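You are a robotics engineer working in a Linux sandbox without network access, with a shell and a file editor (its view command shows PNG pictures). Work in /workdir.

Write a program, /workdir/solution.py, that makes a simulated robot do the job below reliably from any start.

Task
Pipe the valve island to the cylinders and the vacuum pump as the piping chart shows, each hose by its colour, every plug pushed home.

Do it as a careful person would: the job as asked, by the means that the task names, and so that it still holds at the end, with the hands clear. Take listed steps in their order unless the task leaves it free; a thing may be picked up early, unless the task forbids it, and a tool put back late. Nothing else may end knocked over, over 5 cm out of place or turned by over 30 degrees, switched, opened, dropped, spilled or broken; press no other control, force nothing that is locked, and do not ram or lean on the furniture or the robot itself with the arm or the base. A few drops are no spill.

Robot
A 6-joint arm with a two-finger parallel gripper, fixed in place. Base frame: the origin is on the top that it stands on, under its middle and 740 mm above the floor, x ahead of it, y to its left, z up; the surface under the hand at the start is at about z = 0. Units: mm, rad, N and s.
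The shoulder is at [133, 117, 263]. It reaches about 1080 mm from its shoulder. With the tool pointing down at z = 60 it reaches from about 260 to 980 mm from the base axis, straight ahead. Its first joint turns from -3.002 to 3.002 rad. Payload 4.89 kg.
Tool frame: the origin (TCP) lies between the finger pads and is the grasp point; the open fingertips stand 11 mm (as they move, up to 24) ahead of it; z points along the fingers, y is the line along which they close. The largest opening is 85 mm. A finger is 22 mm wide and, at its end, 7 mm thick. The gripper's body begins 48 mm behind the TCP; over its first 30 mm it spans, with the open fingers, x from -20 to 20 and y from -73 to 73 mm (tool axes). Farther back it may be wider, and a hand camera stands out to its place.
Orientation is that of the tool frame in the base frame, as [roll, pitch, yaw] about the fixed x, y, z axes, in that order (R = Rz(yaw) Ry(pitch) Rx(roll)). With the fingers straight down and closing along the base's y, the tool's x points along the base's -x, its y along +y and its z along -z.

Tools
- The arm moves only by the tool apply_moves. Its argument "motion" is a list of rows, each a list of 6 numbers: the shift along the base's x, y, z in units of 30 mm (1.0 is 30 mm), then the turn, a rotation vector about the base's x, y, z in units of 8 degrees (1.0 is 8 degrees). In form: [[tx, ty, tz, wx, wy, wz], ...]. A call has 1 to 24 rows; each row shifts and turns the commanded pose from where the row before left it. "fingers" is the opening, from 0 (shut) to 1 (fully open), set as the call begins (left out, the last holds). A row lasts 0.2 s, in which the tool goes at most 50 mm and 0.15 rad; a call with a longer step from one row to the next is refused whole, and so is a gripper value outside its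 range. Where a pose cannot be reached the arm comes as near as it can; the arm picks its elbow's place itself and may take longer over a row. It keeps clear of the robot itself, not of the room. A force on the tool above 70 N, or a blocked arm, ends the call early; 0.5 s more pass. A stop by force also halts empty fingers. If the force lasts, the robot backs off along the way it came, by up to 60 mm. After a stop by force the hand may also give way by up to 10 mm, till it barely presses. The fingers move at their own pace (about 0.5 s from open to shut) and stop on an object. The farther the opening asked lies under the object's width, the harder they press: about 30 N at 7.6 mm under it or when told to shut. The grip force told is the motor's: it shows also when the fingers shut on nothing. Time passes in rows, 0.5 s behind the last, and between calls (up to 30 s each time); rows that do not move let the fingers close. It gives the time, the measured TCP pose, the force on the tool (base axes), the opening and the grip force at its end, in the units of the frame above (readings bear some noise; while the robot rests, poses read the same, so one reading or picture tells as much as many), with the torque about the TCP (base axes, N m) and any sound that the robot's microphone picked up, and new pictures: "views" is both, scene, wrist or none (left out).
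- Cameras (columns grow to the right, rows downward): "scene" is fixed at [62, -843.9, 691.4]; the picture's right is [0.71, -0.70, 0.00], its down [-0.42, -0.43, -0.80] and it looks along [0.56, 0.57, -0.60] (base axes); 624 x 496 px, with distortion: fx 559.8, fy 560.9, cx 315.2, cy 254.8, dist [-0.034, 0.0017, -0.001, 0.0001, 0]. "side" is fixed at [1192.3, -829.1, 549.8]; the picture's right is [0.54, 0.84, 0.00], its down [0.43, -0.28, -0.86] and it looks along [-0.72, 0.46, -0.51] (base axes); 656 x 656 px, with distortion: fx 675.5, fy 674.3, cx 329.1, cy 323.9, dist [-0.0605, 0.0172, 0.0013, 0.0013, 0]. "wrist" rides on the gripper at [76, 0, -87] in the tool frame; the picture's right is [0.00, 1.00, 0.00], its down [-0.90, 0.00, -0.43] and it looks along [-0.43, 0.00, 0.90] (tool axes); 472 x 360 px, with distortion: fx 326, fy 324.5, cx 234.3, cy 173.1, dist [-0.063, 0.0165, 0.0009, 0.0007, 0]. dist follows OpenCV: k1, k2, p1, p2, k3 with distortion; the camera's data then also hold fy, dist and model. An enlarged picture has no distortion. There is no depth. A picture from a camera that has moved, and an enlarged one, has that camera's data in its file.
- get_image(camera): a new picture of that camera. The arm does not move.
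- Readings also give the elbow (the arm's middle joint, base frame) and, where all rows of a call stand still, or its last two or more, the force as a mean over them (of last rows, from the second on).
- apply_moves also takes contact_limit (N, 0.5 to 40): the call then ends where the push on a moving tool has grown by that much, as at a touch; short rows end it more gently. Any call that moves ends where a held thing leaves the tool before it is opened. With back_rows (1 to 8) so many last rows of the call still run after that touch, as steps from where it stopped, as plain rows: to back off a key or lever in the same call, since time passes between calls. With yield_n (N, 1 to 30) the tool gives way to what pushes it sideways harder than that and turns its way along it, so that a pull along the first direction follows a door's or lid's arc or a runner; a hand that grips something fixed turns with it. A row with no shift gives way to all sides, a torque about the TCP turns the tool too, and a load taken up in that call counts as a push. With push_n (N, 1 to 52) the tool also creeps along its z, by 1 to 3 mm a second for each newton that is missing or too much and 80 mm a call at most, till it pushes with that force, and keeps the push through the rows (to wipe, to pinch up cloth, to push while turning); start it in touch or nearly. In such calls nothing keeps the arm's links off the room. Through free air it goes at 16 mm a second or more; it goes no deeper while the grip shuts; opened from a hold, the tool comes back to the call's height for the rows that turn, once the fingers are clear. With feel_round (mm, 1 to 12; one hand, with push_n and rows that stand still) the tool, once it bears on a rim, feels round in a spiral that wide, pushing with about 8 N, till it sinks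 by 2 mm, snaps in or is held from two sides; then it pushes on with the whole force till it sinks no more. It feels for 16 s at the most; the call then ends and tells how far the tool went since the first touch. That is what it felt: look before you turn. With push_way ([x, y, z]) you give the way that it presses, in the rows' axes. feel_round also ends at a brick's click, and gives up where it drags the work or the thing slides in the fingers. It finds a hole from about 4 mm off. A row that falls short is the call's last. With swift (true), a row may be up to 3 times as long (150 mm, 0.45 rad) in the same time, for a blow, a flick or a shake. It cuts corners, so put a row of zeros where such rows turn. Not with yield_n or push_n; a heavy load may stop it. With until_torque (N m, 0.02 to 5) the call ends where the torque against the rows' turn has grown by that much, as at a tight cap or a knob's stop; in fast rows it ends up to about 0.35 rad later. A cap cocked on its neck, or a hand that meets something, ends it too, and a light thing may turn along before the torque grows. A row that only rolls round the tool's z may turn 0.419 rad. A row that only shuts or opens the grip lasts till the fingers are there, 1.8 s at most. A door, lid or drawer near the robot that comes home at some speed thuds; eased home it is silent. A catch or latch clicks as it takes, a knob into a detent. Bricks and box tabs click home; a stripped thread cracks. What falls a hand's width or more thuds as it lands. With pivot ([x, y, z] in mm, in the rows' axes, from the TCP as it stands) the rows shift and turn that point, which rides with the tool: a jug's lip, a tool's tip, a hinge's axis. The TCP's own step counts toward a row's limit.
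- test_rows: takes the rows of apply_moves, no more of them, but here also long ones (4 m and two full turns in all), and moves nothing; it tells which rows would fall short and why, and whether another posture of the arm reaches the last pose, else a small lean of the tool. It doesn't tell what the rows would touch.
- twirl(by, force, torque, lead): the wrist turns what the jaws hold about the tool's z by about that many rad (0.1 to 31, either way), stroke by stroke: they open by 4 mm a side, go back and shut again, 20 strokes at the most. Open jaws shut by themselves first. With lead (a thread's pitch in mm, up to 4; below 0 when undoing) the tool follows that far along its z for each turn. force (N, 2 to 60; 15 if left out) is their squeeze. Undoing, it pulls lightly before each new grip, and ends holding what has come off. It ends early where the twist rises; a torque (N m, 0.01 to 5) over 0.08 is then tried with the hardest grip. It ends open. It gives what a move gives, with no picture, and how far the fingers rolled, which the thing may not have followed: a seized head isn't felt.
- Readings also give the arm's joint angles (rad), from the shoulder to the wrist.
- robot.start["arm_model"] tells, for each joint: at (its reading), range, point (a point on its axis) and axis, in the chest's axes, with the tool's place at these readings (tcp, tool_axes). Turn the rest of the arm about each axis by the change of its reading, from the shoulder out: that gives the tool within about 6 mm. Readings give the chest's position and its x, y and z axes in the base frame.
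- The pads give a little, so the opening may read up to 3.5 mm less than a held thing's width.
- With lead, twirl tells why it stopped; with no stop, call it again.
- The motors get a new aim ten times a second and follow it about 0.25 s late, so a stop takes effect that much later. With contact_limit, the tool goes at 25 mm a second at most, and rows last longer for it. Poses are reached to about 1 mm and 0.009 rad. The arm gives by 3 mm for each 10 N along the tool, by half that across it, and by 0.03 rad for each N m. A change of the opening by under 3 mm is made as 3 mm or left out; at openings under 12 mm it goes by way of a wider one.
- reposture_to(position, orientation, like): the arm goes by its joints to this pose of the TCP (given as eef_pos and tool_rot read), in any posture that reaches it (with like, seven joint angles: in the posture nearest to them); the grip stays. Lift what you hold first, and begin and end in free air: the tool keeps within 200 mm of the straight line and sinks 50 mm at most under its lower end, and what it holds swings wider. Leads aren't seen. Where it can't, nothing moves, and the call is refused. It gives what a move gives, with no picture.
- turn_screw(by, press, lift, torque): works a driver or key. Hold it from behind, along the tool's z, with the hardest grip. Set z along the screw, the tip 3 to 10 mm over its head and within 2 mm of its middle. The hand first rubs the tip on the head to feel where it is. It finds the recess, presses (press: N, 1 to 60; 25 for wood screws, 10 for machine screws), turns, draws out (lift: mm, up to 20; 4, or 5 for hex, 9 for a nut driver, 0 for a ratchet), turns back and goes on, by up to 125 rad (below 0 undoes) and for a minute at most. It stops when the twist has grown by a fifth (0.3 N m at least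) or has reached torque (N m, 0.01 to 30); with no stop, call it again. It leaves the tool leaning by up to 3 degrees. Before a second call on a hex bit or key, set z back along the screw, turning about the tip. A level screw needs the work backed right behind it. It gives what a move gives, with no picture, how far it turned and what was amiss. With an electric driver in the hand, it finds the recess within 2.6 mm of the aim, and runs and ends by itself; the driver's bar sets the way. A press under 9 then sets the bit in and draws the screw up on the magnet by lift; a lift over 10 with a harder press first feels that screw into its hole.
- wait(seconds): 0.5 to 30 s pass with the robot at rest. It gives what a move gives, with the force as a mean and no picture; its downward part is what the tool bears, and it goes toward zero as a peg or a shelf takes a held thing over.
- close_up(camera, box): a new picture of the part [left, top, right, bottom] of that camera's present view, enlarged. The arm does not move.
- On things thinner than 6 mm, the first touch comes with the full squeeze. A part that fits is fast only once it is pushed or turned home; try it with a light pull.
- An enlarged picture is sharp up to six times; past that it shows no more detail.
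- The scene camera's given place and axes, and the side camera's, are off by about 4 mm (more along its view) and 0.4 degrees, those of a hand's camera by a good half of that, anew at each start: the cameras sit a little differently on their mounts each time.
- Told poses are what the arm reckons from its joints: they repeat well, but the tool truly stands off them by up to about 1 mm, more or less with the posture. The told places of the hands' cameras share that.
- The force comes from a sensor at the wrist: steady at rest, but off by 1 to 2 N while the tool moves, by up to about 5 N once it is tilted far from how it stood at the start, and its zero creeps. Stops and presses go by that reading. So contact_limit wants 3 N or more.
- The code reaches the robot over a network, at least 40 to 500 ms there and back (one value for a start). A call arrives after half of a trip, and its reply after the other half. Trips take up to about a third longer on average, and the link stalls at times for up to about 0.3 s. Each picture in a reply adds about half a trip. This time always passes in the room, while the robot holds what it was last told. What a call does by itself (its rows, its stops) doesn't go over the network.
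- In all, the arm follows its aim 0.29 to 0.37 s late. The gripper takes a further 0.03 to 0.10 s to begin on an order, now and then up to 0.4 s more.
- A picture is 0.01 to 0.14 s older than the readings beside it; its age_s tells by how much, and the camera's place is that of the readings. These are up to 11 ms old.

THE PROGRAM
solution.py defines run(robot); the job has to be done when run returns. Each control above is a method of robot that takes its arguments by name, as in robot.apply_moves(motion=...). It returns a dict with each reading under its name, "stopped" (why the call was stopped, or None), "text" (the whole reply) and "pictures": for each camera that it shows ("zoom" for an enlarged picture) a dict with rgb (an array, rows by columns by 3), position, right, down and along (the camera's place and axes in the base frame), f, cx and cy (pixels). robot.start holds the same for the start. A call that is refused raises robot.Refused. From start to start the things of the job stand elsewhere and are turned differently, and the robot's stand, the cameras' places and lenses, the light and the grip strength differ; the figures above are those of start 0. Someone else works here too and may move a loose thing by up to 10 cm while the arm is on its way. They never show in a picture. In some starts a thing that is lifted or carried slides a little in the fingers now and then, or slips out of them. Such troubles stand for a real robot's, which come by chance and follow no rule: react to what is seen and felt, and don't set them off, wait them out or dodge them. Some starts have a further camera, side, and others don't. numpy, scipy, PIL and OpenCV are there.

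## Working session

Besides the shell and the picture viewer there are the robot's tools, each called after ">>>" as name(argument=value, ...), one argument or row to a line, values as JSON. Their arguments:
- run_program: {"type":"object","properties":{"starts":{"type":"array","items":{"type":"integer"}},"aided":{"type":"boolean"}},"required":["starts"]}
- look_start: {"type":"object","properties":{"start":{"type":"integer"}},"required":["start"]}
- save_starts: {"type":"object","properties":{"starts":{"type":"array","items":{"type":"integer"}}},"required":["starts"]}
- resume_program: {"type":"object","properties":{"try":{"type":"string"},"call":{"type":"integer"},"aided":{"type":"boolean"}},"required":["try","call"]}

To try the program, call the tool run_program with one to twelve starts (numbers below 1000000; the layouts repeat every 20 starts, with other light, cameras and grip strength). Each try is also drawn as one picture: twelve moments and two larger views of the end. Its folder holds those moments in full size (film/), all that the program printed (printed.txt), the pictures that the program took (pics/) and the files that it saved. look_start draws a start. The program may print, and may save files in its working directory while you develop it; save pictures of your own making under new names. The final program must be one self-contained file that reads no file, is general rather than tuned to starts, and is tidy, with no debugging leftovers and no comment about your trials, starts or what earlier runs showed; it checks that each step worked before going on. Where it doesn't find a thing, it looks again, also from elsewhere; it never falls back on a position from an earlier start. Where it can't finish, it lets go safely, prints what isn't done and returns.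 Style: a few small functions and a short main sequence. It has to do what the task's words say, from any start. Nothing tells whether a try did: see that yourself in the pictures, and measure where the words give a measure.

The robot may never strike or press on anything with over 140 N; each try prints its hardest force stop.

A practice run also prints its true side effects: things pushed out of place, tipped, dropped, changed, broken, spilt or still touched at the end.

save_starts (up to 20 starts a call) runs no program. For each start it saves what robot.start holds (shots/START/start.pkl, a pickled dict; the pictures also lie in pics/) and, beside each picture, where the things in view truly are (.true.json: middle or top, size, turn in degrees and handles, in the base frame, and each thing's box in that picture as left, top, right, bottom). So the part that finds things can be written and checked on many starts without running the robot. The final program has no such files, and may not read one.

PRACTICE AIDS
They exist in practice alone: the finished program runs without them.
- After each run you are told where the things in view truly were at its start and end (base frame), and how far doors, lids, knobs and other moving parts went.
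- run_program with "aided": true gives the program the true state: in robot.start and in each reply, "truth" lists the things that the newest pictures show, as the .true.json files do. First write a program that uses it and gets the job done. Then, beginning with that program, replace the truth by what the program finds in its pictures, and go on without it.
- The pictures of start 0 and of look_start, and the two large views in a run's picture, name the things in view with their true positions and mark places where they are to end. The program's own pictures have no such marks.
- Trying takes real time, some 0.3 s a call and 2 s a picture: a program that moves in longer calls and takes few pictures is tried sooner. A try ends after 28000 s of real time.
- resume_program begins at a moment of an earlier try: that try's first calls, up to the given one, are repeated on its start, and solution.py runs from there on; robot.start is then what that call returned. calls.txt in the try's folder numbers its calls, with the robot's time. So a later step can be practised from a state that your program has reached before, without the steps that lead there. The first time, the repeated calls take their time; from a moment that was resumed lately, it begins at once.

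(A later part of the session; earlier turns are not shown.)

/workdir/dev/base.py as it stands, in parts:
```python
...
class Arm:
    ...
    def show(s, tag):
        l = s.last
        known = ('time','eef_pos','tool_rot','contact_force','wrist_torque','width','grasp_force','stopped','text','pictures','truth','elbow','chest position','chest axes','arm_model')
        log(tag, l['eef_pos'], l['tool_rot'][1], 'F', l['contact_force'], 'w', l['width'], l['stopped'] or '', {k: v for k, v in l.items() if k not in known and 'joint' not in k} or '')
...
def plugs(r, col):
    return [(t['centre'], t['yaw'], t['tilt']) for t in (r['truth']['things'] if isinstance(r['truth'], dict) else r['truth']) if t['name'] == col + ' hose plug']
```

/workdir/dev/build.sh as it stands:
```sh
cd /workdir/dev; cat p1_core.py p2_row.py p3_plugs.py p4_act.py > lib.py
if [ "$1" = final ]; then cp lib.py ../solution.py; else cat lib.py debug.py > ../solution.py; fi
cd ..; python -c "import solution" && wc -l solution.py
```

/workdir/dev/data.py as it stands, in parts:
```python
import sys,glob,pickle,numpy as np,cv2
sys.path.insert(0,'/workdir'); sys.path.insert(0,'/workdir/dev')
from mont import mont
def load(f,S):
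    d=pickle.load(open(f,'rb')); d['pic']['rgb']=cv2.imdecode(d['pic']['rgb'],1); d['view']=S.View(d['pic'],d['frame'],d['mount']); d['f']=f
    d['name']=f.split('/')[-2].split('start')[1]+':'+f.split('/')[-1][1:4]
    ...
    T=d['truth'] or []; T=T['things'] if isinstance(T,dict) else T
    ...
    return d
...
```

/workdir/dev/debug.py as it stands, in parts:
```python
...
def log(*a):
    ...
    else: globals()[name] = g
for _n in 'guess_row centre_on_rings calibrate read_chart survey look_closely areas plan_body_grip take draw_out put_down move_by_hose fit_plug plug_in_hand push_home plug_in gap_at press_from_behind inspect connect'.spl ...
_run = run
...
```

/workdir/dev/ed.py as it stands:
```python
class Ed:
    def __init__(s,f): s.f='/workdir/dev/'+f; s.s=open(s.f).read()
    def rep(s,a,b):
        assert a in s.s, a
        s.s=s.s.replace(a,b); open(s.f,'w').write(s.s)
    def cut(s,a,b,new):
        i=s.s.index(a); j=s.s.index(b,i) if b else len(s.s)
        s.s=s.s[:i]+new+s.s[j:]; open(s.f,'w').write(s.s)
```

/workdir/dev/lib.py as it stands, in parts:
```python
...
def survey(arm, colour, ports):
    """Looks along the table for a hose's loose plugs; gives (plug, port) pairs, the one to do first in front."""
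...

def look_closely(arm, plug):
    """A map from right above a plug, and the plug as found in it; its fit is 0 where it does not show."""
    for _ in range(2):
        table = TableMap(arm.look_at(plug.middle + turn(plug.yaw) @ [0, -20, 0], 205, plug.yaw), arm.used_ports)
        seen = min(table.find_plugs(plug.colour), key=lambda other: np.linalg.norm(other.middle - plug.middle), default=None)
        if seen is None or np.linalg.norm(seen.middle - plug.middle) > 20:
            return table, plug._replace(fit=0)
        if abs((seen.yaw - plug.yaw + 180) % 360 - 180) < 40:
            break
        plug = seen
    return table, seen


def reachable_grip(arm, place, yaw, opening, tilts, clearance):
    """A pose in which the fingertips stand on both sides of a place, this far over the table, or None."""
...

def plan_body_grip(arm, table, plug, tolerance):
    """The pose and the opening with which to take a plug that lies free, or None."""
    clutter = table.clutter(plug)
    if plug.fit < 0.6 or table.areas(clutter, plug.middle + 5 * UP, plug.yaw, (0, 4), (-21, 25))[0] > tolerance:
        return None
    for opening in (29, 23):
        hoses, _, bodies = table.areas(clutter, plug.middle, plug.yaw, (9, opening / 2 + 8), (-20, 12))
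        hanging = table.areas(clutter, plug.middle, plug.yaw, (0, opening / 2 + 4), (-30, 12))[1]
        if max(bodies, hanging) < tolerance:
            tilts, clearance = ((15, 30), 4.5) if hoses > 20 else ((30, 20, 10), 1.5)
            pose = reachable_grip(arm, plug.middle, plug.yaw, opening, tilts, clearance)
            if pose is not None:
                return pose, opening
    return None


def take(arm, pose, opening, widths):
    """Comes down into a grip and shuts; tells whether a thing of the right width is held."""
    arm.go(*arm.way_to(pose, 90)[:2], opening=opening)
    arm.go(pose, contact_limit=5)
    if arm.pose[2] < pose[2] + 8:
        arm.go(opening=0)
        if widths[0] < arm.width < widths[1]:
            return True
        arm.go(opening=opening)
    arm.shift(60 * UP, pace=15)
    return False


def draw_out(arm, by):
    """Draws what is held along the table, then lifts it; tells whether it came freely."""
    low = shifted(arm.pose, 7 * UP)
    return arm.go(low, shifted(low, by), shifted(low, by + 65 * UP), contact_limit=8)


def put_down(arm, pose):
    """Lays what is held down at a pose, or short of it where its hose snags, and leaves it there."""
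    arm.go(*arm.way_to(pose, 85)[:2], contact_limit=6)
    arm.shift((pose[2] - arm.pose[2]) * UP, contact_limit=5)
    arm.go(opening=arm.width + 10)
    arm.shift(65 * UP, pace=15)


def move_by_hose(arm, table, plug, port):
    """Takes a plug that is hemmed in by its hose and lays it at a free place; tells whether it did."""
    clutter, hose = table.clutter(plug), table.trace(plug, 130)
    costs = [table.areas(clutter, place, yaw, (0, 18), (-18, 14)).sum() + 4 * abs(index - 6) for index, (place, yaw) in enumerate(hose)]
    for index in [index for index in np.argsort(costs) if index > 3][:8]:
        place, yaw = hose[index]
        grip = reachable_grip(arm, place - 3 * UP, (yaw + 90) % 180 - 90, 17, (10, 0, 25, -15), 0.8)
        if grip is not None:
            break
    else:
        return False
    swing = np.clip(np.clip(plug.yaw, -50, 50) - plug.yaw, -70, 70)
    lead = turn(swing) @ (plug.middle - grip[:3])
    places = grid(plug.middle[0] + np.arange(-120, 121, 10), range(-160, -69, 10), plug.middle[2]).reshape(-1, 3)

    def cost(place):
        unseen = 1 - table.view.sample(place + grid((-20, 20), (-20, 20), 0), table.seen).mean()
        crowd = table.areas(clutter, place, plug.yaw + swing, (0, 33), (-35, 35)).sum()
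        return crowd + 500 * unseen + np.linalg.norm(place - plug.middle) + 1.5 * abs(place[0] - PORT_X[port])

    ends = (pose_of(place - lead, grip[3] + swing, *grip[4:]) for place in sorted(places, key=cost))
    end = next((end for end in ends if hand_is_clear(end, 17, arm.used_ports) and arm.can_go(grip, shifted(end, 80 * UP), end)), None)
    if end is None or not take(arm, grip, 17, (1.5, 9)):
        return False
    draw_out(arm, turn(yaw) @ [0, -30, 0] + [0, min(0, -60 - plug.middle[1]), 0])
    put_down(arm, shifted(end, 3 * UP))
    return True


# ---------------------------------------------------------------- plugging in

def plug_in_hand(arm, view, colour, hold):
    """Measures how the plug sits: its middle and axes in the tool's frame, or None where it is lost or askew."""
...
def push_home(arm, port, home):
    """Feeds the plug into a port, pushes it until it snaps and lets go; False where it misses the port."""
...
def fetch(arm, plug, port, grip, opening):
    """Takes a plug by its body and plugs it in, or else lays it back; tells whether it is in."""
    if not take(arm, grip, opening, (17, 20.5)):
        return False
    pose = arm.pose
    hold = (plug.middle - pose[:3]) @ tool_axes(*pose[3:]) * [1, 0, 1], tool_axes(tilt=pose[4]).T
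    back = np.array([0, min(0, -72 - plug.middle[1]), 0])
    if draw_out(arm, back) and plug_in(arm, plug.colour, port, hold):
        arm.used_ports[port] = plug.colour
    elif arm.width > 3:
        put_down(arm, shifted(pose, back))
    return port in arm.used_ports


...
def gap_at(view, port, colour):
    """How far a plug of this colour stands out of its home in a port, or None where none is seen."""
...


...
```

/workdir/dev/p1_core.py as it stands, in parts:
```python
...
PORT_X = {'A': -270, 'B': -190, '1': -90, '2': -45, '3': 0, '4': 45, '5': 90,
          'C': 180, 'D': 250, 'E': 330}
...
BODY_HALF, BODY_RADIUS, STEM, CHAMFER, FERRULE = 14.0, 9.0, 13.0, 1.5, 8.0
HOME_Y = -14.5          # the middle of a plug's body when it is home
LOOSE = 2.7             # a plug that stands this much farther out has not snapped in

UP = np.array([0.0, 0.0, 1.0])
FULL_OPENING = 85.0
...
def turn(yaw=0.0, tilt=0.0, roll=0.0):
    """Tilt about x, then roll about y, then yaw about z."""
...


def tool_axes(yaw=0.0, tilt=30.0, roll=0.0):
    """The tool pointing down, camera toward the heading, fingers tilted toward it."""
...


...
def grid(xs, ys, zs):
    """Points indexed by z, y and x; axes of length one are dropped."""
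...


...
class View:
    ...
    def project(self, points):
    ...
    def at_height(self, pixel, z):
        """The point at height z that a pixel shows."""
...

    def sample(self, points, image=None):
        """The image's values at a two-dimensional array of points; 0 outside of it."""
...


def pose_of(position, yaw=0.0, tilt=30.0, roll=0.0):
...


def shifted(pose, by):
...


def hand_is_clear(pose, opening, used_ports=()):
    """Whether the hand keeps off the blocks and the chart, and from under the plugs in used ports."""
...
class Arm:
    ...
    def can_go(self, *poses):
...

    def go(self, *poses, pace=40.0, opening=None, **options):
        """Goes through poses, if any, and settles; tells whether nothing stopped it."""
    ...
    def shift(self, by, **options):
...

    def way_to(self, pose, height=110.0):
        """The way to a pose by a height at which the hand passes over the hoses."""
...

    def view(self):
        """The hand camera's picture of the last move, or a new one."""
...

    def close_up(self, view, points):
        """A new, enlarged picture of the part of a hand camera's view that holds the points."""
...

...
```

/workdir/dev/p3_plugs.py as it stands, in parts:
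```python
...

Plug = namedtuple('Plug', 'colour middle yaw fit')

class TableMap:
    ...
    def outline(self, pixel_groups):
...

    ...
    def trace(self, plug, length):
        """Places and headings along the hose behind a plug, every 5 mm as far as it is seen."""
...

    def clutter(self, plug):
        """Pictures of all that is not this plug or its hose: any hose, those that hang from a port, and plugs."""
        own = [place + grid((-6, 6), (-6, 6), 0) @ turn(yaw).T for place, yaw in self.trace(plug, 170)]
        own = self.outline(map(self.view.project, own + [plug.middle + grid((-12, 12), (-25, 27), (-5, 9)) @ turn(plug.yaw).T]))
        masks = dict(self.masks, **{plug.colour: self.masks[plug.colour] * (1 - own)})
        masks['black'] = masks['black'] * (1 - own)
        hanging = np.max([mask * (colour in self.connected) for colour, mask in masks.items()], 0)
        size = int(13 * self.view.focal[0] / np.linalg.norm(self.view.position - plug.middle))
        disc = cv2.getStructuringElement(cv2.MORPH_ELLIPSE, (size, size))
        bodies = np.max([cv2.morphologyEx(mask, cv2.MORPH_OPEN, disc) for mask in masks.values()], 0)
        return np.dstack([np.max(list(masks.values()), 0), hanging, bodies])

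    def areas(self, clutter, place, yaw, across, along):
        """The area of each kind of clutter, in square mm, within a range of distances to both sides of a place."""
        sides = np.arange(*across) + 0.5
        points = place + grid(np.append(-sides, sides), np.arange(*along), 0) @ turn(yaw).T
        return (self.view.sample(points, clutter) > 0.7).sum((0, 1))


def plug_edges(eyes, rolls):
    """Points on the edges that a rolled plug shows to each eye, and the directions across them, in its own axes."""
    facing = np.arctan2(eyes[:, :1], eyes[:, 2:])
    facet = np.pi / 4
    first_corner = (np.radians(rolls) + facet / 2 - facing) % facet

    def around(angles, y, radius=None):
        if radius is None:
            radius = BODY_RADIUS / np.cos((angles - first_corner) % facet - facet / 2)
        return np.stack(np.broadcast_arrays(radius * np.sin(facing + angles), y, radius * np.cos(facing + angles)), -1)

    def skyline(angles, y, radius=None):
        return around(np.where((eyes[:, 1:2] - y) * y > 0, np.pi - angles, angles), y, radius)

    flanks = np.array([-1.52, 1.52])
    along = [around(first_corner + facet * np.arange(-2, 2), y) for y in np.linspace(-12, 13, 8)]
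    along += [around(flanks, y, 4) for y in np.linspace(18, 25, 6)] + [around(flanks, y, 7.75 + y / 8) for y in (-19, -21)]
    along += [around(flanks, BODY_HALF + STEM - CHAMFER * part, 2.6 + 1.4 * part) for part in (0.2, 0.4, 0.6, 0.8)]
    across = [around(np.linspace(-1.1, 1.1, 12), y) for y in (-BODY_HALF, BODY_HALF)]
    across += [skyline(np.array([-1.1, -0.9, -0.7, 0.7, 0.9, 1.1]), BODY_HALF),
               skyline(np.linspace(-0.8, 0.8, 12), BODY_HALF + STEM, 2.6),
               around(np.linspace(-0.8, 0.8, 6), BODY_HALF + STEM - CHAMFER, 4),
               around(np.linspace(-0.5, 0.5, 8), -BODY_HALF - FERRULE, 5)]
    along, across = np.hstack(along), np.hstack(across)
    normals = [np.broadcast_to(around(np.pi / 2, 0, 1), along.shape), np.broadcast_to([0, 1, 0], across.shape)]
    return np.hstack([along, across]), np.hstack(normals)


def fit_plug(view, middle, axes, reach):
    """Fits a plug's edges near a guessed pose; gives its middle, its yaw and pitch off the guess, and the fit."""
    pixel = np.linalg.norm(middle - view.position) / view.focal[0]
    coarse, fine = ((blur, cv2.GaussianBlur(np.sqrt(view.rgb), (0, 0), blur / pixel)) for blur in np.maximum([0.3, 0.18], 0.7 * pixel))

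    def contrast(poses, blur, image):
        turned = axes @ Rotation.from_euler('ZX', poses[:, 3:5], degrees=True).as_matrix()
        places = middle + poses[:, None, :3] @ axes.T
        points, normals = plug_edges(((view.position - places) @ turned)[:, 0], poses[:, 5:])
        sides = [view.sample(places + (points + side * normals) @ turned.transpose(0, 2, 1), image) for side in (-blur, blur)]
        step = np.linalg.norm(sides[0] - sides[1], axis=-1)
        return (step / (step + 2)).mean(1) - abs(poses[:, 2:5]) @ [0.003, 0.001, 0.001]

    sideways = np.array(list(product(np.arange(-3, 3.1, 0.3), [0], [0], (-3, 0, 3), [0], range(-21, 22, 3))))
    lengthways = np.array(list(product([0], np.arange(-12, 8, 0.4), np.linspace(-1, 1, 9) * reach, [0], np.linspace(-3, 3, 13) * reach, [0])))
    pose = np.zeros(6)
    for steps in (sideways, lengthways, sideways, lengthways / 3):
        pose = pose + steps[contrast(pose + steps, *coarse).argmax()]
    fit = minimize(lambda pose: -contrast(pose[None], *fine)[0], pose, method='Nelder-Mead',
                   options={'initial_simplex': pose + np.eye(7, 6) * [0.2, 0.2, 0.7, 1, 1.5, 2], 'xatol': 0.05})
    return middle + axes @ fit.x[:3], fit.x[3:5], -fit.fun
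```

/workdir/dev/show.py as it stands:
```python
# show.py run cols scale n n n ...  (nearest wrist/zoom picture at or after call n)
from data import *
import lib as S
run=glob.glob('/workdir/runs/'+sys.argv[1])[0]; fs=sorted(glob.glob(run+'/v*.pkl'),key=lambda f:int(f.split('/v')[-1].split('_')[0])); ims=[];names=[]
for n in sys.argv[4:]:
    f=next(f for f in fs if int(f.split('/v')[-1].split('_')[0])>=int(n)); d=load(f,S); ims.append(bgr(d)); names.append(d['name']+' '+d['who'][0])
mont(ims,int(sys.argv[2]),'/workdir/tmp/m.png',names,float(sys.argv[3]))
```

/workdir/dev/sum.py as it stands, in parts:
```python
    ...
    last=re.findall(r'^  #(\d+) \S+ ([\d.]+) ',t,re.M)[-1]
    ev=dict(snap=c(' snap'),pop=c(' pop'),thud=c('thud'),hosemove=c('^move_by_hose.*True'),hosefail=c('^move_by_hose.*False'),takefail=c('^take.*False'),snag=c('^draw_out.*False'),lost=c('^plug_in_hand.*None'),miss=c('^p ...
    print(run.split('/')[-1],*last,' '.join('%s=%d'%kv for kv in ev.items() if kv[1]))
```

```bash
cd /workdir; cat > dev/ev.sh <<'E'
# condensed event log: ev.sh run [from] [count]
awk '/^  #/{n=$1; if ($0 ~ /pop|thud|left the|OUT-OF/) print; next} {print n, $0}' /workdir/runs/$1/log.txt | grep -v 'fit_plug\|draw_out.*True\|plug_in_hand.*)$\|take.*True\|push_home.*True\|gap_at.*-> -\?[01]\.\|calibrate\|frame\|guess_row\|centre_on\|read_chart\| areas\| survey.*-> ((' | sed -E 's/\(\. (\. )?/(/g; s/ +9\. ?\]/]/g; s/\.[0-9]?([] ])/\1/g; s/ +/ /g; s/plan_body_grip.*->/   grip/; s/move_by_hose.*->/   hosemove/; s/look_closely.*->/look/; s/\(\[[^]]*\] \[\.\]\)//' | tail -n +${2:-1} | head -${3:-200} | cut -c1-150
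E
sh dev/ev.sh 008_start13 1 110
```

```text
#11 == (green (4 C))
#15 look ((green [ 16 -54] 6 0.98))
#15    grip ([ 17 -65 26 6 30 0 ] 29)
#28 plug_in (green C ) -> True
#32 look ((green [-32 -58] 39 0.99))
#32    grip ([-25 -67 26 39 30 0 ] 29)
#45 plug_in (green 4 ) -> True
#45 == (red (B 1))
#49 look ((red [ -78 -144] 15 0.98))
#49    grip ([ -75 -155 26 15 30 0 ] 29)
#62 plug_in (red B ) -> True
#66 look ((red [ 93 -172] -84 0.97))
#66    grip None
#76 put_down ([ -63 -198 28 -50 10 0 ]) -> None
#76    hosemove True
#80 look ((red [ -8 -173] -72 0.99))
#80    grip ([ -19 -176 26 -72 30 0 ] 29)
#93 plug_in (red 1 ) -> True
#93 == (yellow (3 D))
#97 look ((yellow [109 -82] 21 0.98))
#97    grip ([113 -93 26 21 30 0 ] 29)
#110 plug_in (yellow 3 ) -> True
#114 look ((yellow [185 -28] -15 0))
#114    grip None
#120 draw_out ([-16 -56 0 ]) -> False
#124 put_down ([ 202 -202 28 -33 10 0 ]) -> None
#124    hosemove True
#128 look ((yellow [185 -28] -18 0))
#128    grip None
#134 draw_out ([-15 -57 0 ]) -> False
#138 put_down ([ 194 -197 28 -30 10 0 ]) -> None
#138    hosemove True
#142 look ((yellow [190 -27] -21 0))
#142    grip None
#148 draw_out ([-13 -59 0 ]) -> False
#152 put_down ([ 205 -197 28 -27 10 0 ]) -> None
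#152    hosemove True
#156 look ((yellow [178 -30] -15 0))
#156    grip None
#162 draw_out ([-13 -56 0 ]) -> False
#166 put_down ([ 214 -195 28 -27 10 0 ]) -> None
#166    hosemove True
#170 look ((yellow [183 -28] -15 0))
#170    grip None
#176 draw_out ([-10 -59 0 ]) -> False
#180 put_down ([ 208 -200 28 -21 10 0 ]) -> None
#180    hosemove True
#202 look ((yellow [176 -31] -9 0))
#202    grip None
#208 draw_out ([-13 -55 0 ]) -> False
#212 put_down ([ 257 -201 28 -27 10 0 ]) -> None
#212    hosemove True
#234 look ((yellow [176 -31] -12 0))
#234    grip None
#240 draw_out ([-13 -55 0 ]) -> False
#244 put_down ([ 205 -200 28 -27 10 0 ]) -> None
#244    hosemove True
#250 look ((yellow [173 -28] -9 0))
#250    grip None
 #256 move_by_hose/draw_out 465 [ 136 -214 98 -21 9 -0 ] F [-1.2, 2.5, -0] w 5 pop 
#260 put_down ([ 257 -197 28 -21 10 0 ]) -> None
#260    hosemove True
#266 gap_at (C green) -> None
#266 inspect (.) -> {'4', 'B', '1', '3'}
#274 look ((yellow [ 19 -78] 36 0.88))
#274    grip ([ 23 -83 29 36 15 0 ] 29)
#279 draw_out ([0 0 0]) -> False
#283 put_down ([ 23 -85 36 36 15 0]) -> None
#283 == (blue (A 2))
#287 look ((blue [-273 -45] -6 0.98))
#287    grip ([-274 -57 26 -6 30 0 ] 29)
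#300 plug_in (blue 2 ) -> True
#304 look ((blue [-234 -104] 51 0.98))
#304    grip ([-225 -111 26 51 30 0 ] 29)
#317 plug_in (blue A ) -> True
#317 == (black (5 E))
#321 look ((black [ 243 -149] 6 0.98))
#321    grip ([ 244 -161 26 6 30 0 ] 29)
#334 plug_in (black 5 ) -> True
#338 look ((black [ 289 -136] -63 0.97))
#338    grip ([ 278 -141 26 -63 30 0 ] 29)
#351 plug_in (black E ) -> True
#357 inspect (.) -> {'2', '5', '3', '4', 'B', 'E', '1', 'A'}
#357 == (green (4 C))
#361 look ((green [131 -45] -6 0.98))
#361    grip ([129 -57 26 -6 30 0 ] 29)
#374 plug_in (green C ) -> True
#374 == (red (B 1))
#374 == (yellow (3 D))
#382 look ((yellow [ 18 -72] 30 0.92))
#382    grip ([ 22 -78 29 30 15 0 ] 23)
#386 take ([ 22 -78 29 30 15 0 ] 23 (17 20.50)) -> False
#394 look ((yellow [ 20 -71] 33 0.95))
#394    grip ([ 24 -77 29 33 15 0 ] 23)
#398 take ([ 24 -77 29 33 15 0 ] 23 (17 20.50)) -> False
#406 look ((yellow [ 21 -71] 33 0.95))
#412 draw_out ([ 9 -28 0 ]) -> False
#416 put_down ([ 187 -210 28 18 10 0 ]) -> None
#416    hosemove True
#420 look ((yellow [ 57 -59] 18 0.96))
#420    grip None
#430 put_down ([ 177 -126 28 21 10 0 ]) -> None
#430    hosemove True
#434 look ((yellow [158 -72] -15 0.95))
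#434    grip ([155 -83 26 -15 30 0 ] 29)
#438 take ([155 -83 26 -15 30 0 ] 29 (17 20.50)) -> False
#442 look ((yellow [158 -72] -15 0.95))
#442    grip ([155 -83 26 -15 30 0 ] 29)
#446 take ([155 -83 26 -15 30 0 ] 29 (17 20.50)) -> False
#450 look ((yellow [158 -72] -15 0.95))
```

```bash
cd /workdir; sh dev/ev.sh 008_start16 1 130 | grep -v 'grip None'
```

```text
#11 == (green (4 C))
#15 look ((green [ 48 -90] -18 0.99))
#15    grip ([ 44 -101 26 -18 30 0 ] 29)
#28 plug_in (green C ) -> True
#32 look ((green [ 12 -82] 39 0.98))
#32    grip ([ 19 -91 26 39 30 0 ] 29)
#45 plug_in (green 4 ) -> True
#45 == (red (B 1))
#49 look ((red [-122 -92] 42 0.99))
#49    grip ([-114 -100 26 42 30 0 ] 29)
#62 plug_in (red 1 ) -> True
#66 look ((red [-232 -106] 45 0.98))
#66    grip ([-227 -111 29 45 15 0 ] 29)
#79 plug_in (red B ) -> True
#79 == (yellow (3 D))
#83 look ((yellow [108 -44] 3 0.97))
#83    grip ([109 -56 26 3 30 0 ] 29)
#96 plug_in (yellow 3 ) -> True
#100 look ((yellow [190 -25] -18 0))
#107 take ([ 142 -155 25 -36 10 0 ] 17 (1.50 9)) -> False
#107    hosemove False
#111 look ((yellow [192 -24] -18 0))
#118 take ([ 143 -154 25 -36 10 0 ] 17 (1.50 9)) -> False
#118    hosemove False
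#122 look ((yellow [197 -25] -24 0.75))
#128 draw_out ([-15 -60 0 ]) -> False
#132 put_down ([ 196 -194 28 -30 10 0 ]) -> None
#132    hosemove True
#136 look ((yellow [196 -24] -27 0.71))
#142 draw_out ([-15 -61 0 ]) -> False
#146 put_down ([ 196 -194 28 -30 10 0 ]) -> None
#146    hosemove True
#150 look ((yellow [186 -24] -18 0))
#156 draw_out ([-15 -61 0 ]) -> False
#160 put_down ([ 204 -198 28 -30 10 0 ]) -> None
#160    hosemove True
#164 look ((yellow [188 -25] -18 0))
#170 draw_out ([-16 -60 0 ]) -> False
#174 put_down ([ 203 -201 28 -33 10 0 ]) -> None
#174    hosemove True
#178 look ((yellow [188 -24] -18 0))
#184 draw_out ([-13 -61 0 ]) -> False
#188 put_down ([ 205 -197 28 -27 10 0 ]) -> None
#188    hosemove True
#192 look ((yellow [188 -24] -18 0))
#198 draw_out ([-15 -61 0 ]) -> False
#202 put_down ([ 207 -198 28 -30 10 0 ]) -> None
#202    hosemove True
#206 look ((yellow [186 -25] -18 0))
#212 draw_out ([-17 -59 0 ]) -> False
#216 put_down ([ 206 -198 28 -36 10 0 ]) -> None
#216    hosemove True
#216 == (blue (A 2))
#220 look ((blue [-311 -37] 39 0.98))
#220    grip ([-304 -46 26 39 30 0 ] 29)
#233 plug_in (blue 2 ) -> True
#237 look ((blue [-242 -126] 60 0.98))
#237    grip ([-232 -132 26 60 30 0 ] 29)
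#250 plug_in (blue A ) -> True
#250 == (black (5 E))
#254 look ((black [ 284 -136] 6 0.96))
#254    grip ([ 281 -141 28 6 10 -8 ] 29)
#267 plug_in (black 5 ) -> True
#271 look ((black [ 294 -123] -60 0.96))
#271    grip ([ 284 -129 26 -60 30 0 ] 29)
#284 plug_in (black E ) -> True
#290 gap_at (C green) -> 6.07
#297 press_from_behind (C 6.07) -> None
#297 inspect (.) -> {'A', 'E', '1', '2', 'B', '3', '4', '5'}
#297 == (green (4 C))
#297 == (red (B 1))
#297 == (yellow (3 D))
#301 look ((yellow [195 -26] -24 0.63))
#308 take ([ 146 -151 25 -33 10 0 ] 17 (1.50 9)) -> False
#308    hosemove False
#312 look ((yellow [196 -24] -24 0.73))
#318 draw_out ([-12 -62 0 ]) -> False
#322 put_down ([ 196 -195 28 -24 10 0 ]) -> None
#322    hosemove True
#326 look ((yellow [196 -24] -24 0.76))
#332 draw_out ([-15 -61 0 ]) -> False
#336 put_down ([ 197 -195 28 -30 10 0 ]) -> None
#336    hosemove True
#340 look ((yellow [197 -25] -24 0.80))
#346 draw_out ([-13 -61 0 ]) -> False
#350 put_down ([ 197 -195 28 -27 10 0 ]) -> None
#350    hosemove True
#354 look ((yellow [196 -24] -21 0.80))
#360 draw_out ([-16 -60 0 ]) -> False
#364 put_down ([ 199 -196 28 -33 10 0 ]) -> None
#364    hosemove True
#368 look ((yellow [198 -25] -24 0.79))
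#374 draw_out ([-16 -59 0 ]) -> False
#378 put_down ([ 197 -194 28 -33 10 0 ]) -> None
#378    hosemove True
#382 look ((yellow [197 -25] -18 0.85))
 #388 move_by_hose/draw_out 705 [ 139 -211 101 -32 10 -0] F [1.2, 2.4, -1] w 4 pop 
#392 put_down ([ 214 -197 28 -33 10 0 ]) -> None
#392    hosemove True
#396 gap_at (5 black) -> None
#398 inspect (.) -> {'A', 'E', '1', 'C', '2', 'B', '3', '4'}
#402 look ((yellow [197 -25] -18 0.85))
#409 take ([ 149 -156 25 -39 10 0 ] 17 (1.50 9)) -> False
#409    hosemove False
#413 look ((yellow [206 -24] -24 0.93))
#418 take ([187 -70 25 -21 10 0 ] 17 (1.50 9)) -> False
#418    hosemove False
#422 look ((yellow [206 -24] -24 0.93))
#428 draw_out ([-15 -61 0 ]) -> False
#432 put_down ([ 194 -194 28 -30 10 0 ]) -> None
#432    hosemove True
```

```bash
cd /workdir/dev; python show.py 008_start13 3 1 111 114 128 274 382 434; cp ../tmp/m.png ../tmp/m2.png; python show.py 008_start16 3 1 100 122 413; grep -E '^  #(11[7-9]|12[0-2]|38[4-6]|43[6-8]) ' ../runs/008_start13/log.txt | cut -c1-170; grep -E '^  #(10[3-7]|41[6-8]) ' ../runs/008_start16/log.txt | cut -c1-170; python -c "
import cv2,numpy as np
cv2.imwrite('/workdir/tmp/m.png',np.vstack([cv2.imread('/workdir/tmp/m2.png'),cv2.imread('/workdir/tmp/m.png')]))"
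```

```text
  #117 move_by_hose/take 228.9 [ 141.6 -160.5   90.8  -32.9   10.1    0. ] F [-0.3, 0.3, 0.7] w 17.2   
  #118 move_by_hose/take 232.5 [ 142.7 -160.9   26.9  -32.8   10.1    0. ] F [-1.2, 0.1, 0.6] w 17.2 stopped in row 3: the force on the tool   
  #119 move_by_hose/take 233.6 [ 142.7 -160.8   26.9  -32.8   10.     0. ] F [-1.2, 0.3, 0.3] w 5.2   
  #120 move_by_hose/draw_out 235.2 [ 142.4 -163.4   33.9  -32.8   10.1    0. ] F [0.1, 4.2, 0.2] w 5.2 stopped in row 2: the force on the tool   
  #121 move_by_hose/put_down 238.0 [ 142.8 -160.8   76.4  -32.8   10.     0. ] F [0.2, 4.2, -1.4] w 5.2 stopped in row 3: the force on the tool   
  #122 move_by_hose/put_down 240.8 [ 142.2 -161.8   29.2  -32.8   10.1    0. ] F [0.6, 1.5, 0.5] w 5.2   
  #384 fetch/take 715.8 [ 21.8 -78.2  90.   29.8  14.8   0.1] F [0.0, 0.4, 0.1] w 23.1   
  #385 fetch/take 718.9 [ 22.4 -79.5  38.9  29.8  14.9   0.1] F [-2.4, -0.7, 1.9] w 23.7 stopped in row 3: the force on the tool   
  #386 fetch/take 720.9 [ 22.4 -78.7  98.9  29.8  14.9   0.1] F [-0.3, 0.2, -0.2] w 23.1   
  #436 fetch/take 809.0 [155.2 -82.8  90.4 -15.1  29.8  -0.3] F [-1.2, 0.1, 0.4] w 29.1   
  #437 fetch/take 811.8 [154.6 -84.6  46.8 -15.2  30.3  -0.2] F [-1.3, -2.2, 1.2] w 29.1 stopped in row 2: the force on the tool   
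  #438 fetch/take 813.8 [154.6 -82.9 106.1 -15.3  29.8   0.1] F [-0.8, 0.6, 0.2] w 29.1   
  #103 move_by_hose/take 185.2 [ 143.1 -156.1   90.4  -36.3   10.1    0.1] F [-0.7, 0.7, 0.1] w 17.2   
  #104 move_by_hose/take 188.7 [ 142.6 -155.1   28.   -35.8   10.3   -0.1] F [-0.7, 1.5, 2.0] w 17.6 stopped in row 3: the force on the tool   
  #105 move_by_hose/take 194.4 [ 142.6 -154.6   28.   -35.7   10.4   -0. ] F [-0.6, 2.1, 2.9] w 9.2   
  #106 move_by_hose/take 195.7 [ 142.4 -155.2   27.8  -35.8   10.4   -0.4] F [0.0, 1.4, 2.1] w 17.2   
  #107 move_by_hose/take 197.6 [ 142.4 -155.3   87.3  -35.7   10.3   -0.4] F [-0.8, 0.7, -1.1] w 17.2   
  #416 move_by_hose/take 758.6 [187.3 -71.3  91.  -21.   10.1  -0.2] F [-1.9, 0.4, 0.2] w 16.8   
  #417 move_by_hose/take 760.8 [187.1 -70.4  61.7 -21.   10.2  -0.1] F [-1.1, 0.4, 2.4] w 16.8 stopped in row 2: the force on the tool   
  #418 move_by_hose/take 762.7 [186.9 -70.1 120.8 -21.   10.1  -0.2] F [-1.4, 0.3, -0.7] w 16.8   
```

View /workdir/tmp/m.png

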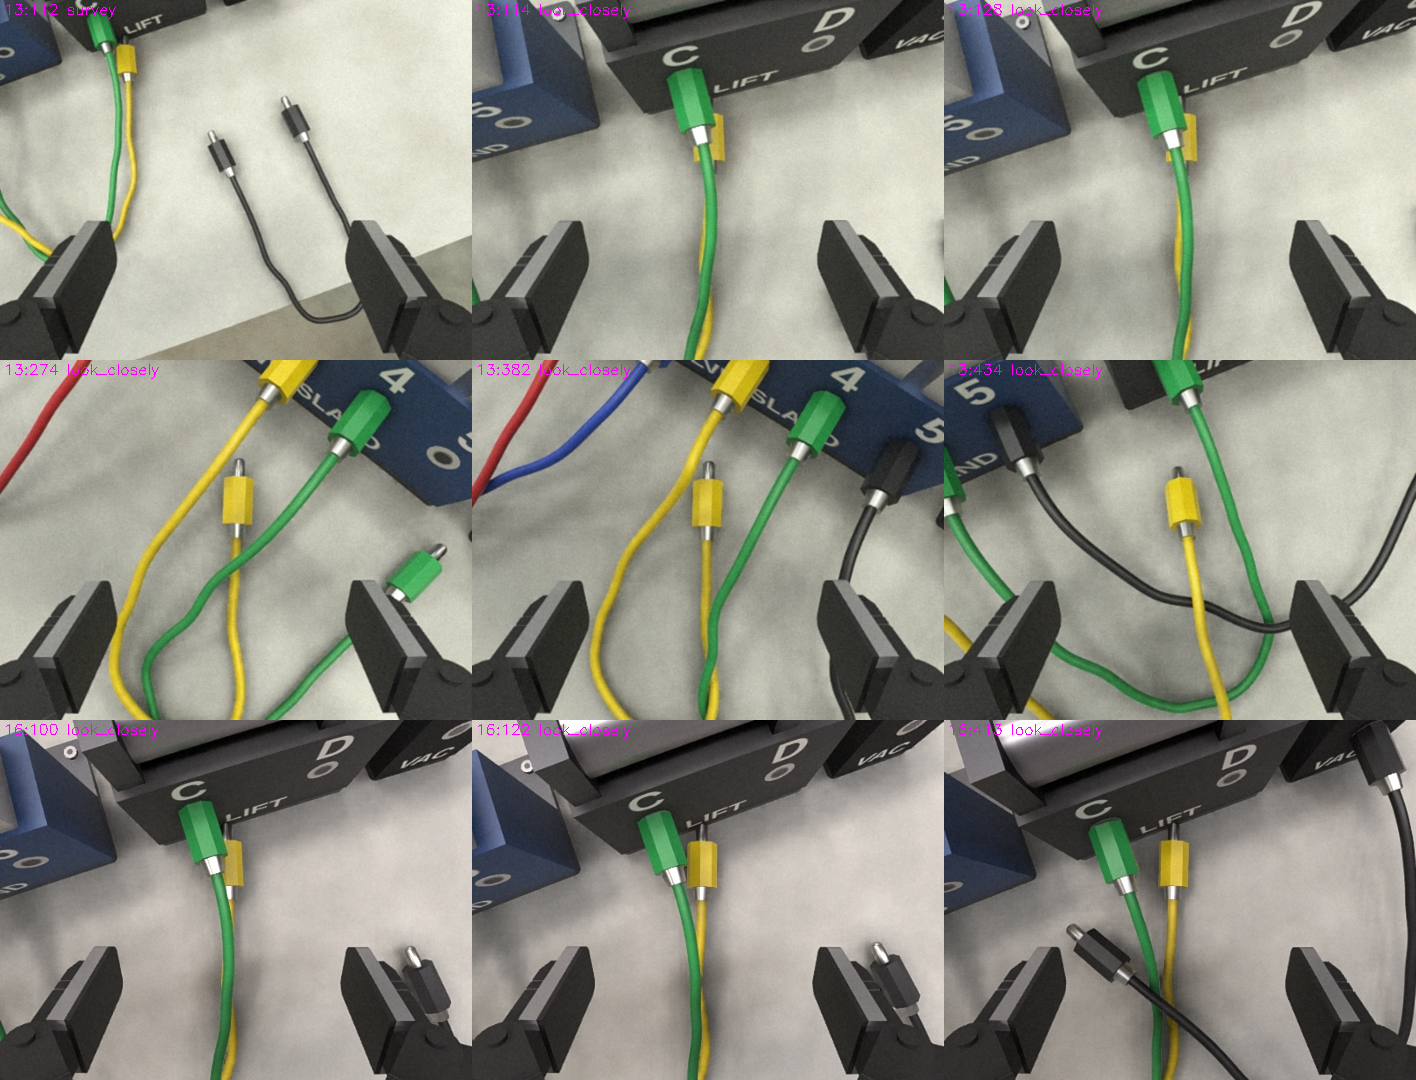

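```bash
cd /workdir/dev; python - <<'E'
from ed import Ed
e=Ed('p3_plugs.py')
e.rep("Plug = namedtuple('Plug', 'colour middle yaw fit')","Plug = namedtuple('Plug', 'colour middle yaw fit pitch', defaults=[0.0])")
e.cut("    def clutter(self","def plug_edges",'''    def clutter(self, plug):
        """Masks of what is in a plug's way: hoses that lie, hoses that hang from a port, and other plugs."""
        own = [place + grid((-6, 6), (-6, 6), 0) @ turn(yaw).T for place, yaw in self.trace(plug, 170)]
        own = self.outline(map(self.view.project, own + [plug.middle + grid((-12, 12), (-25, 27), (-5, 9)) @ turn(plug.yaw).T]))
        masks = {colour: mask * (1 - own * (colour in (plug.colour, 'black'))) for colour, mask in self.masks.items()}
        lying, hanging = (np.max([mask * ((colour in self.connected) == hangs) for colour, mask in masks.items()], 0)
                          for hangs in (False, True))
        size = int(13 * self.view.focal[0] / np.linalg.norm(self.view.position - plug.middle))
        disc = cv2.getStructuringElement(cv2.MORPH_ELLIPSE, (size, size))
        return lying, hanging, np.max([cv2.morphologyEx(mask, cv2.MORPH_OPEN, disc) for mask in masks.values()], 0)

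    def area(self, mask, place, yaw, across, along, z=9):
        """A mask's area in square mm, at height z, within a width to both sides of a place and a range along it."""
        points = place * [1, 1, 0] + grid(np.arange(-across, across + 0.1), np.arange(*along), z) @ turn(yaw).T
        return (self.view.sample(points, mask) > 0.7).sum()


''')
e.rep('''        places = middle + poses[:, None, :3] @ axes.T
''','''        places = middle + poses[:, None, :3] @ ways
''')
e.rep('''    pixel = np.linalg.norm(middle - view.position) / view.focal[0]
''','''    ray = view.position - middle
    pixel, ways = np.linalg.norm(ray) / view.focal[0], np.array([axes[:, 0], axes[:, 1], ray / (ray @ axes[:, 2])])
''')
e.rep("return middle + axes @ fit.x[:3], fit.x[3:5]","return middle + fit.x[:3] @ ways, fit.x[3:5]")
Ed('p1_core.py').rep('''has not snapped in
''','''has not snapped in
HANGING_Z = 35          # about the height at which a hose hangs in front of its port
''')
e=Ed('p4_act.py')
e.rep('''        plug = seen
    return table, seen
''','''        plug = seen
    return table, measure_plug(arm, table.view, seen)
''')
e.rep('''def look_closely''','''def measure_plug(arm, view, plug):
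    """A plug with its height and pitch, for it may rest on other hoses; as it was where its edges do not show."""
    axes = turn(plug.yaw)
    close = arm.close_up(view, plug.middle + grid((-18, 18), (-36, 40), 0) @ axes.T)
    guesses = (close.at_height(close.project(plug.middle), z) for z in (9, 20, 31, 42))
    middle, (yaw, pitch), fit = max((fit_plug(close, guess, axes, 6) for guess in guesses), key=lambda fit: fit[2])
    if fit < 0.42:
        return plug
    return plug._replace(middle=np.maximum(middle, [-np.inf, -np.inf, BODY_RADIUS]), yaw=plug.yaw + yaw, pitch=pitch)


def look_closely''')
e.cut('def plan_body_grip','def draw_out','''def plan_body_grip(arm, table, plug, tolerance):
    """The pose and the opening with which to take a plug that lies free, or None."""
    lying, hanging, bodies = table.clutter(plug)
    at = plug.middle, plug.yaw
    if not plug.fit or table.area(lying, *at, 4, (-21, 25), plug.middle[2] + 5) > tolerance:
        return None
    for opening in (29, 23):
        reach = opening / 2 + 8
        if table.area(bodies, *at, reach, (-20, 12)) + table.area(hanging, *at, reach - 2, (-30, 12), HANGING_Z) < tolerance:
            tilts, clearance = ((15, 30), 4.5) if table.area(lying, *at, reach, (-16, 8), 4) > 20 else ((30, 20, 10), 1.5)
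            pose = reachable_grip(arm, *at, opening, tilts, max(clearance, plug.middle[2] - 13))
            if pose is not None:
                return pose, opening
    return None


def plan_hose_grip(arm, table, plug):
    """A grip on the hose behind a plug, its heading, and the side from which to come in past hanging hoses."""
    lying, hanging, _ = table.clutter(plug)
    choices = []
    for (index, (place, yaw)), step in product(list(enumerate(table.trace(plug, 150)))[4:], (0, -14, 14, -27, 27)):
        side = turn(yaw) @ [step, 0, 0]
        if step == 0 or -165 < place[1] < -85:
            crowd = table.area(lying, place, yaw, 17, (-16, 12), 4) + table.area(hanging, place + side, yaw, 19, (-20, 12), HANGING_Z)
            choices.append((crowd + 3 * abs(index - 6) + abs(step), place * [1, 1, 0] + 3 * UP, yaw, side))
    for _, place, yaw, side in sorted(choices, key=lambda choice: choice[0])[:10]:
        grip = reachable_grip(arm, place, (yaw + 90) % 180 - 90, 16, (10, 0, 25, -15), 0.8)
        if grip is not None:
            return grip, yaw, side
    return None


def take(arm, pose, opening, widths, side=np.zeros(3)):
    """Comes down into a grip, from the given side, and shuts; tells whether a thing of the right width is held."""
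    arm.go(*arm.way_to(shifted(pose, side), 90)[:2], opening=opening)
    arm.go(shifted(pose, side + 9 * UP), shifted(pose, 9 * UP), pose, contact_limit=8)
    if np.linalg.norm((arm.pose - pose)[:3] / [3, 3, 7]) < 1:
        arm.go(opening=0)
        if widths[0] < arm.width < widths[1]:
            return True
        arm.go(opening=opening)
    arm.shift(60 * UP, pace=15)
    return False


''')
e.cut('def move_by_hose','# ---------------------------------------------------------------- plugging in','''def free_places(table, plug, yaw, port):
    """Places on the table for a plug, from the best on: uncluttered, in view, and near the plug and its port."""
    lying, hanging, _ = table.clutter(plug)

    def cost(place):
        unseen = 1 - table.view.sample(place + grid((-20, 20), (-20, 20), 0), table.seen).mean()
        crowd = table.area(lying, place, yaw, 33, (-35, 35)) + table.area(hanging, place, yaw, 45, (-35, 35), HANGING_Z)
        return crowd + 300 * unseen + np.linalg.norm(place - plug.middle) + 1.5 * abs(place[0] - PORT_X[port])

    return sorted(grid(plug.middle[0] + np.arange(-120, 121, 10), range(-160, -69, 10), plug.middle[2]).reshape(-1, 3), key=cost)


def move_by_hose(arm, table, plug, port):
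    """Takes a plug that is hemmed in by its hose and lays it at a free place; tells whether it did."""
    plan = plan_hose_grip(arm, table, plug)
    if plan is None:
        return False
    grip, heading, side = plan
    swing = np.clip(np.clip(plug.yaw, -50, 50) - plug.yaw, -70, 70)
    ends = (pose_of(place - turn(swing) @ (plug.middle - grip[:3]), grip[3] + swing, *grip[4:])
            for place in free_places(table, plug, plug.yaw + swing, port))
    end = next((end for end in ends if hand_is_clear(end, 16, arm.used_ports) and arm.can_go(grip, shifted(end, 80 * UP), end)), None)
    if end is None or not take(arm, grip, 16, (1.5, 8), side):
        return False
    draw_out(arm, side + turn(heading) @ [0, -20, 0] + [0, min(0, -55 - plug.middle[1]), 0])
    put_down(arm, shifted(end, 3 * UP))
    return True


''')
e.rep("tool_axes(tilt=pose[4]).T","tool_axes(tilt=pose[4] - plug.pitch).T")
e=Ed('debug.py')
e.rep("look_closely areas plan_body_grip","look_closely plan_body_grip plan_hose_grip")
E
sed -i 's/s\/move_by_hose/s\/plan_hose_grip.*->\/   hosegrip\/; s\/move_by_hose/' ev.sh; sed -i 's/look_closely.\* 0\\)/look_closely.* 0 0.00\\)/' sum.py; sh build.sh; cat > t_meas.py <<'E'
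from data import *
import lib as S, re
np.set_printoptions(precision=1,suppress=True,linewidth=200)
E=[]
for run in sorted(glob.glob('/workdir/runs/'+sys.argv[1]+'*')):
    Z=[load(f,S) for f in sorted(glob.glob(run+'/v*zoom.pkl'))]; Z=[d for d in Z if d['who'][0]=='measure_plug']
    t=open(run+'/log.txt').read()
    M=re.findall(r'((?:^fit_plug.*\n){4})look_closely.*-> \(\. \((\w+) \[(.*?)\] (\S+) (\S+) (\S+)\)\)',t,re.M)
    for d,(fits,col,m,yaw,_,pitch) in zip(Z,M):
        q=[float(l.split()[-1][:-1]) for l in fits.strip().split('\n')]; m=np.array(m.split(),float)+S.turn(float(yaw))@[0,2.5,0]
        if not d['plugs']: print(d['name'],'no truth',q); continue
        c,tc,ty,tt=min(d['plugs'],key=lambda p:np.linalg.norm(p[1]-m))
        e=np.r_[m-tc,(float(yaw)-ty+90)%180-90,float(pitch)-(tt-90)*(1 if abs((float(yaw)-ty+180)%360-180)<90 else -1),max(q)*100]; E.append(e)
        if max(abs(e[:3]))>2.5 or max(abs(e[3:5]))>4 or max(q)<.42 or tc[2]>12: print(d['name'],col,e,q,'z',tc[2])
E=np.array(E); print(len(E),E.mean(0),E.std(0))
E
```

```text
894 solution.py
```

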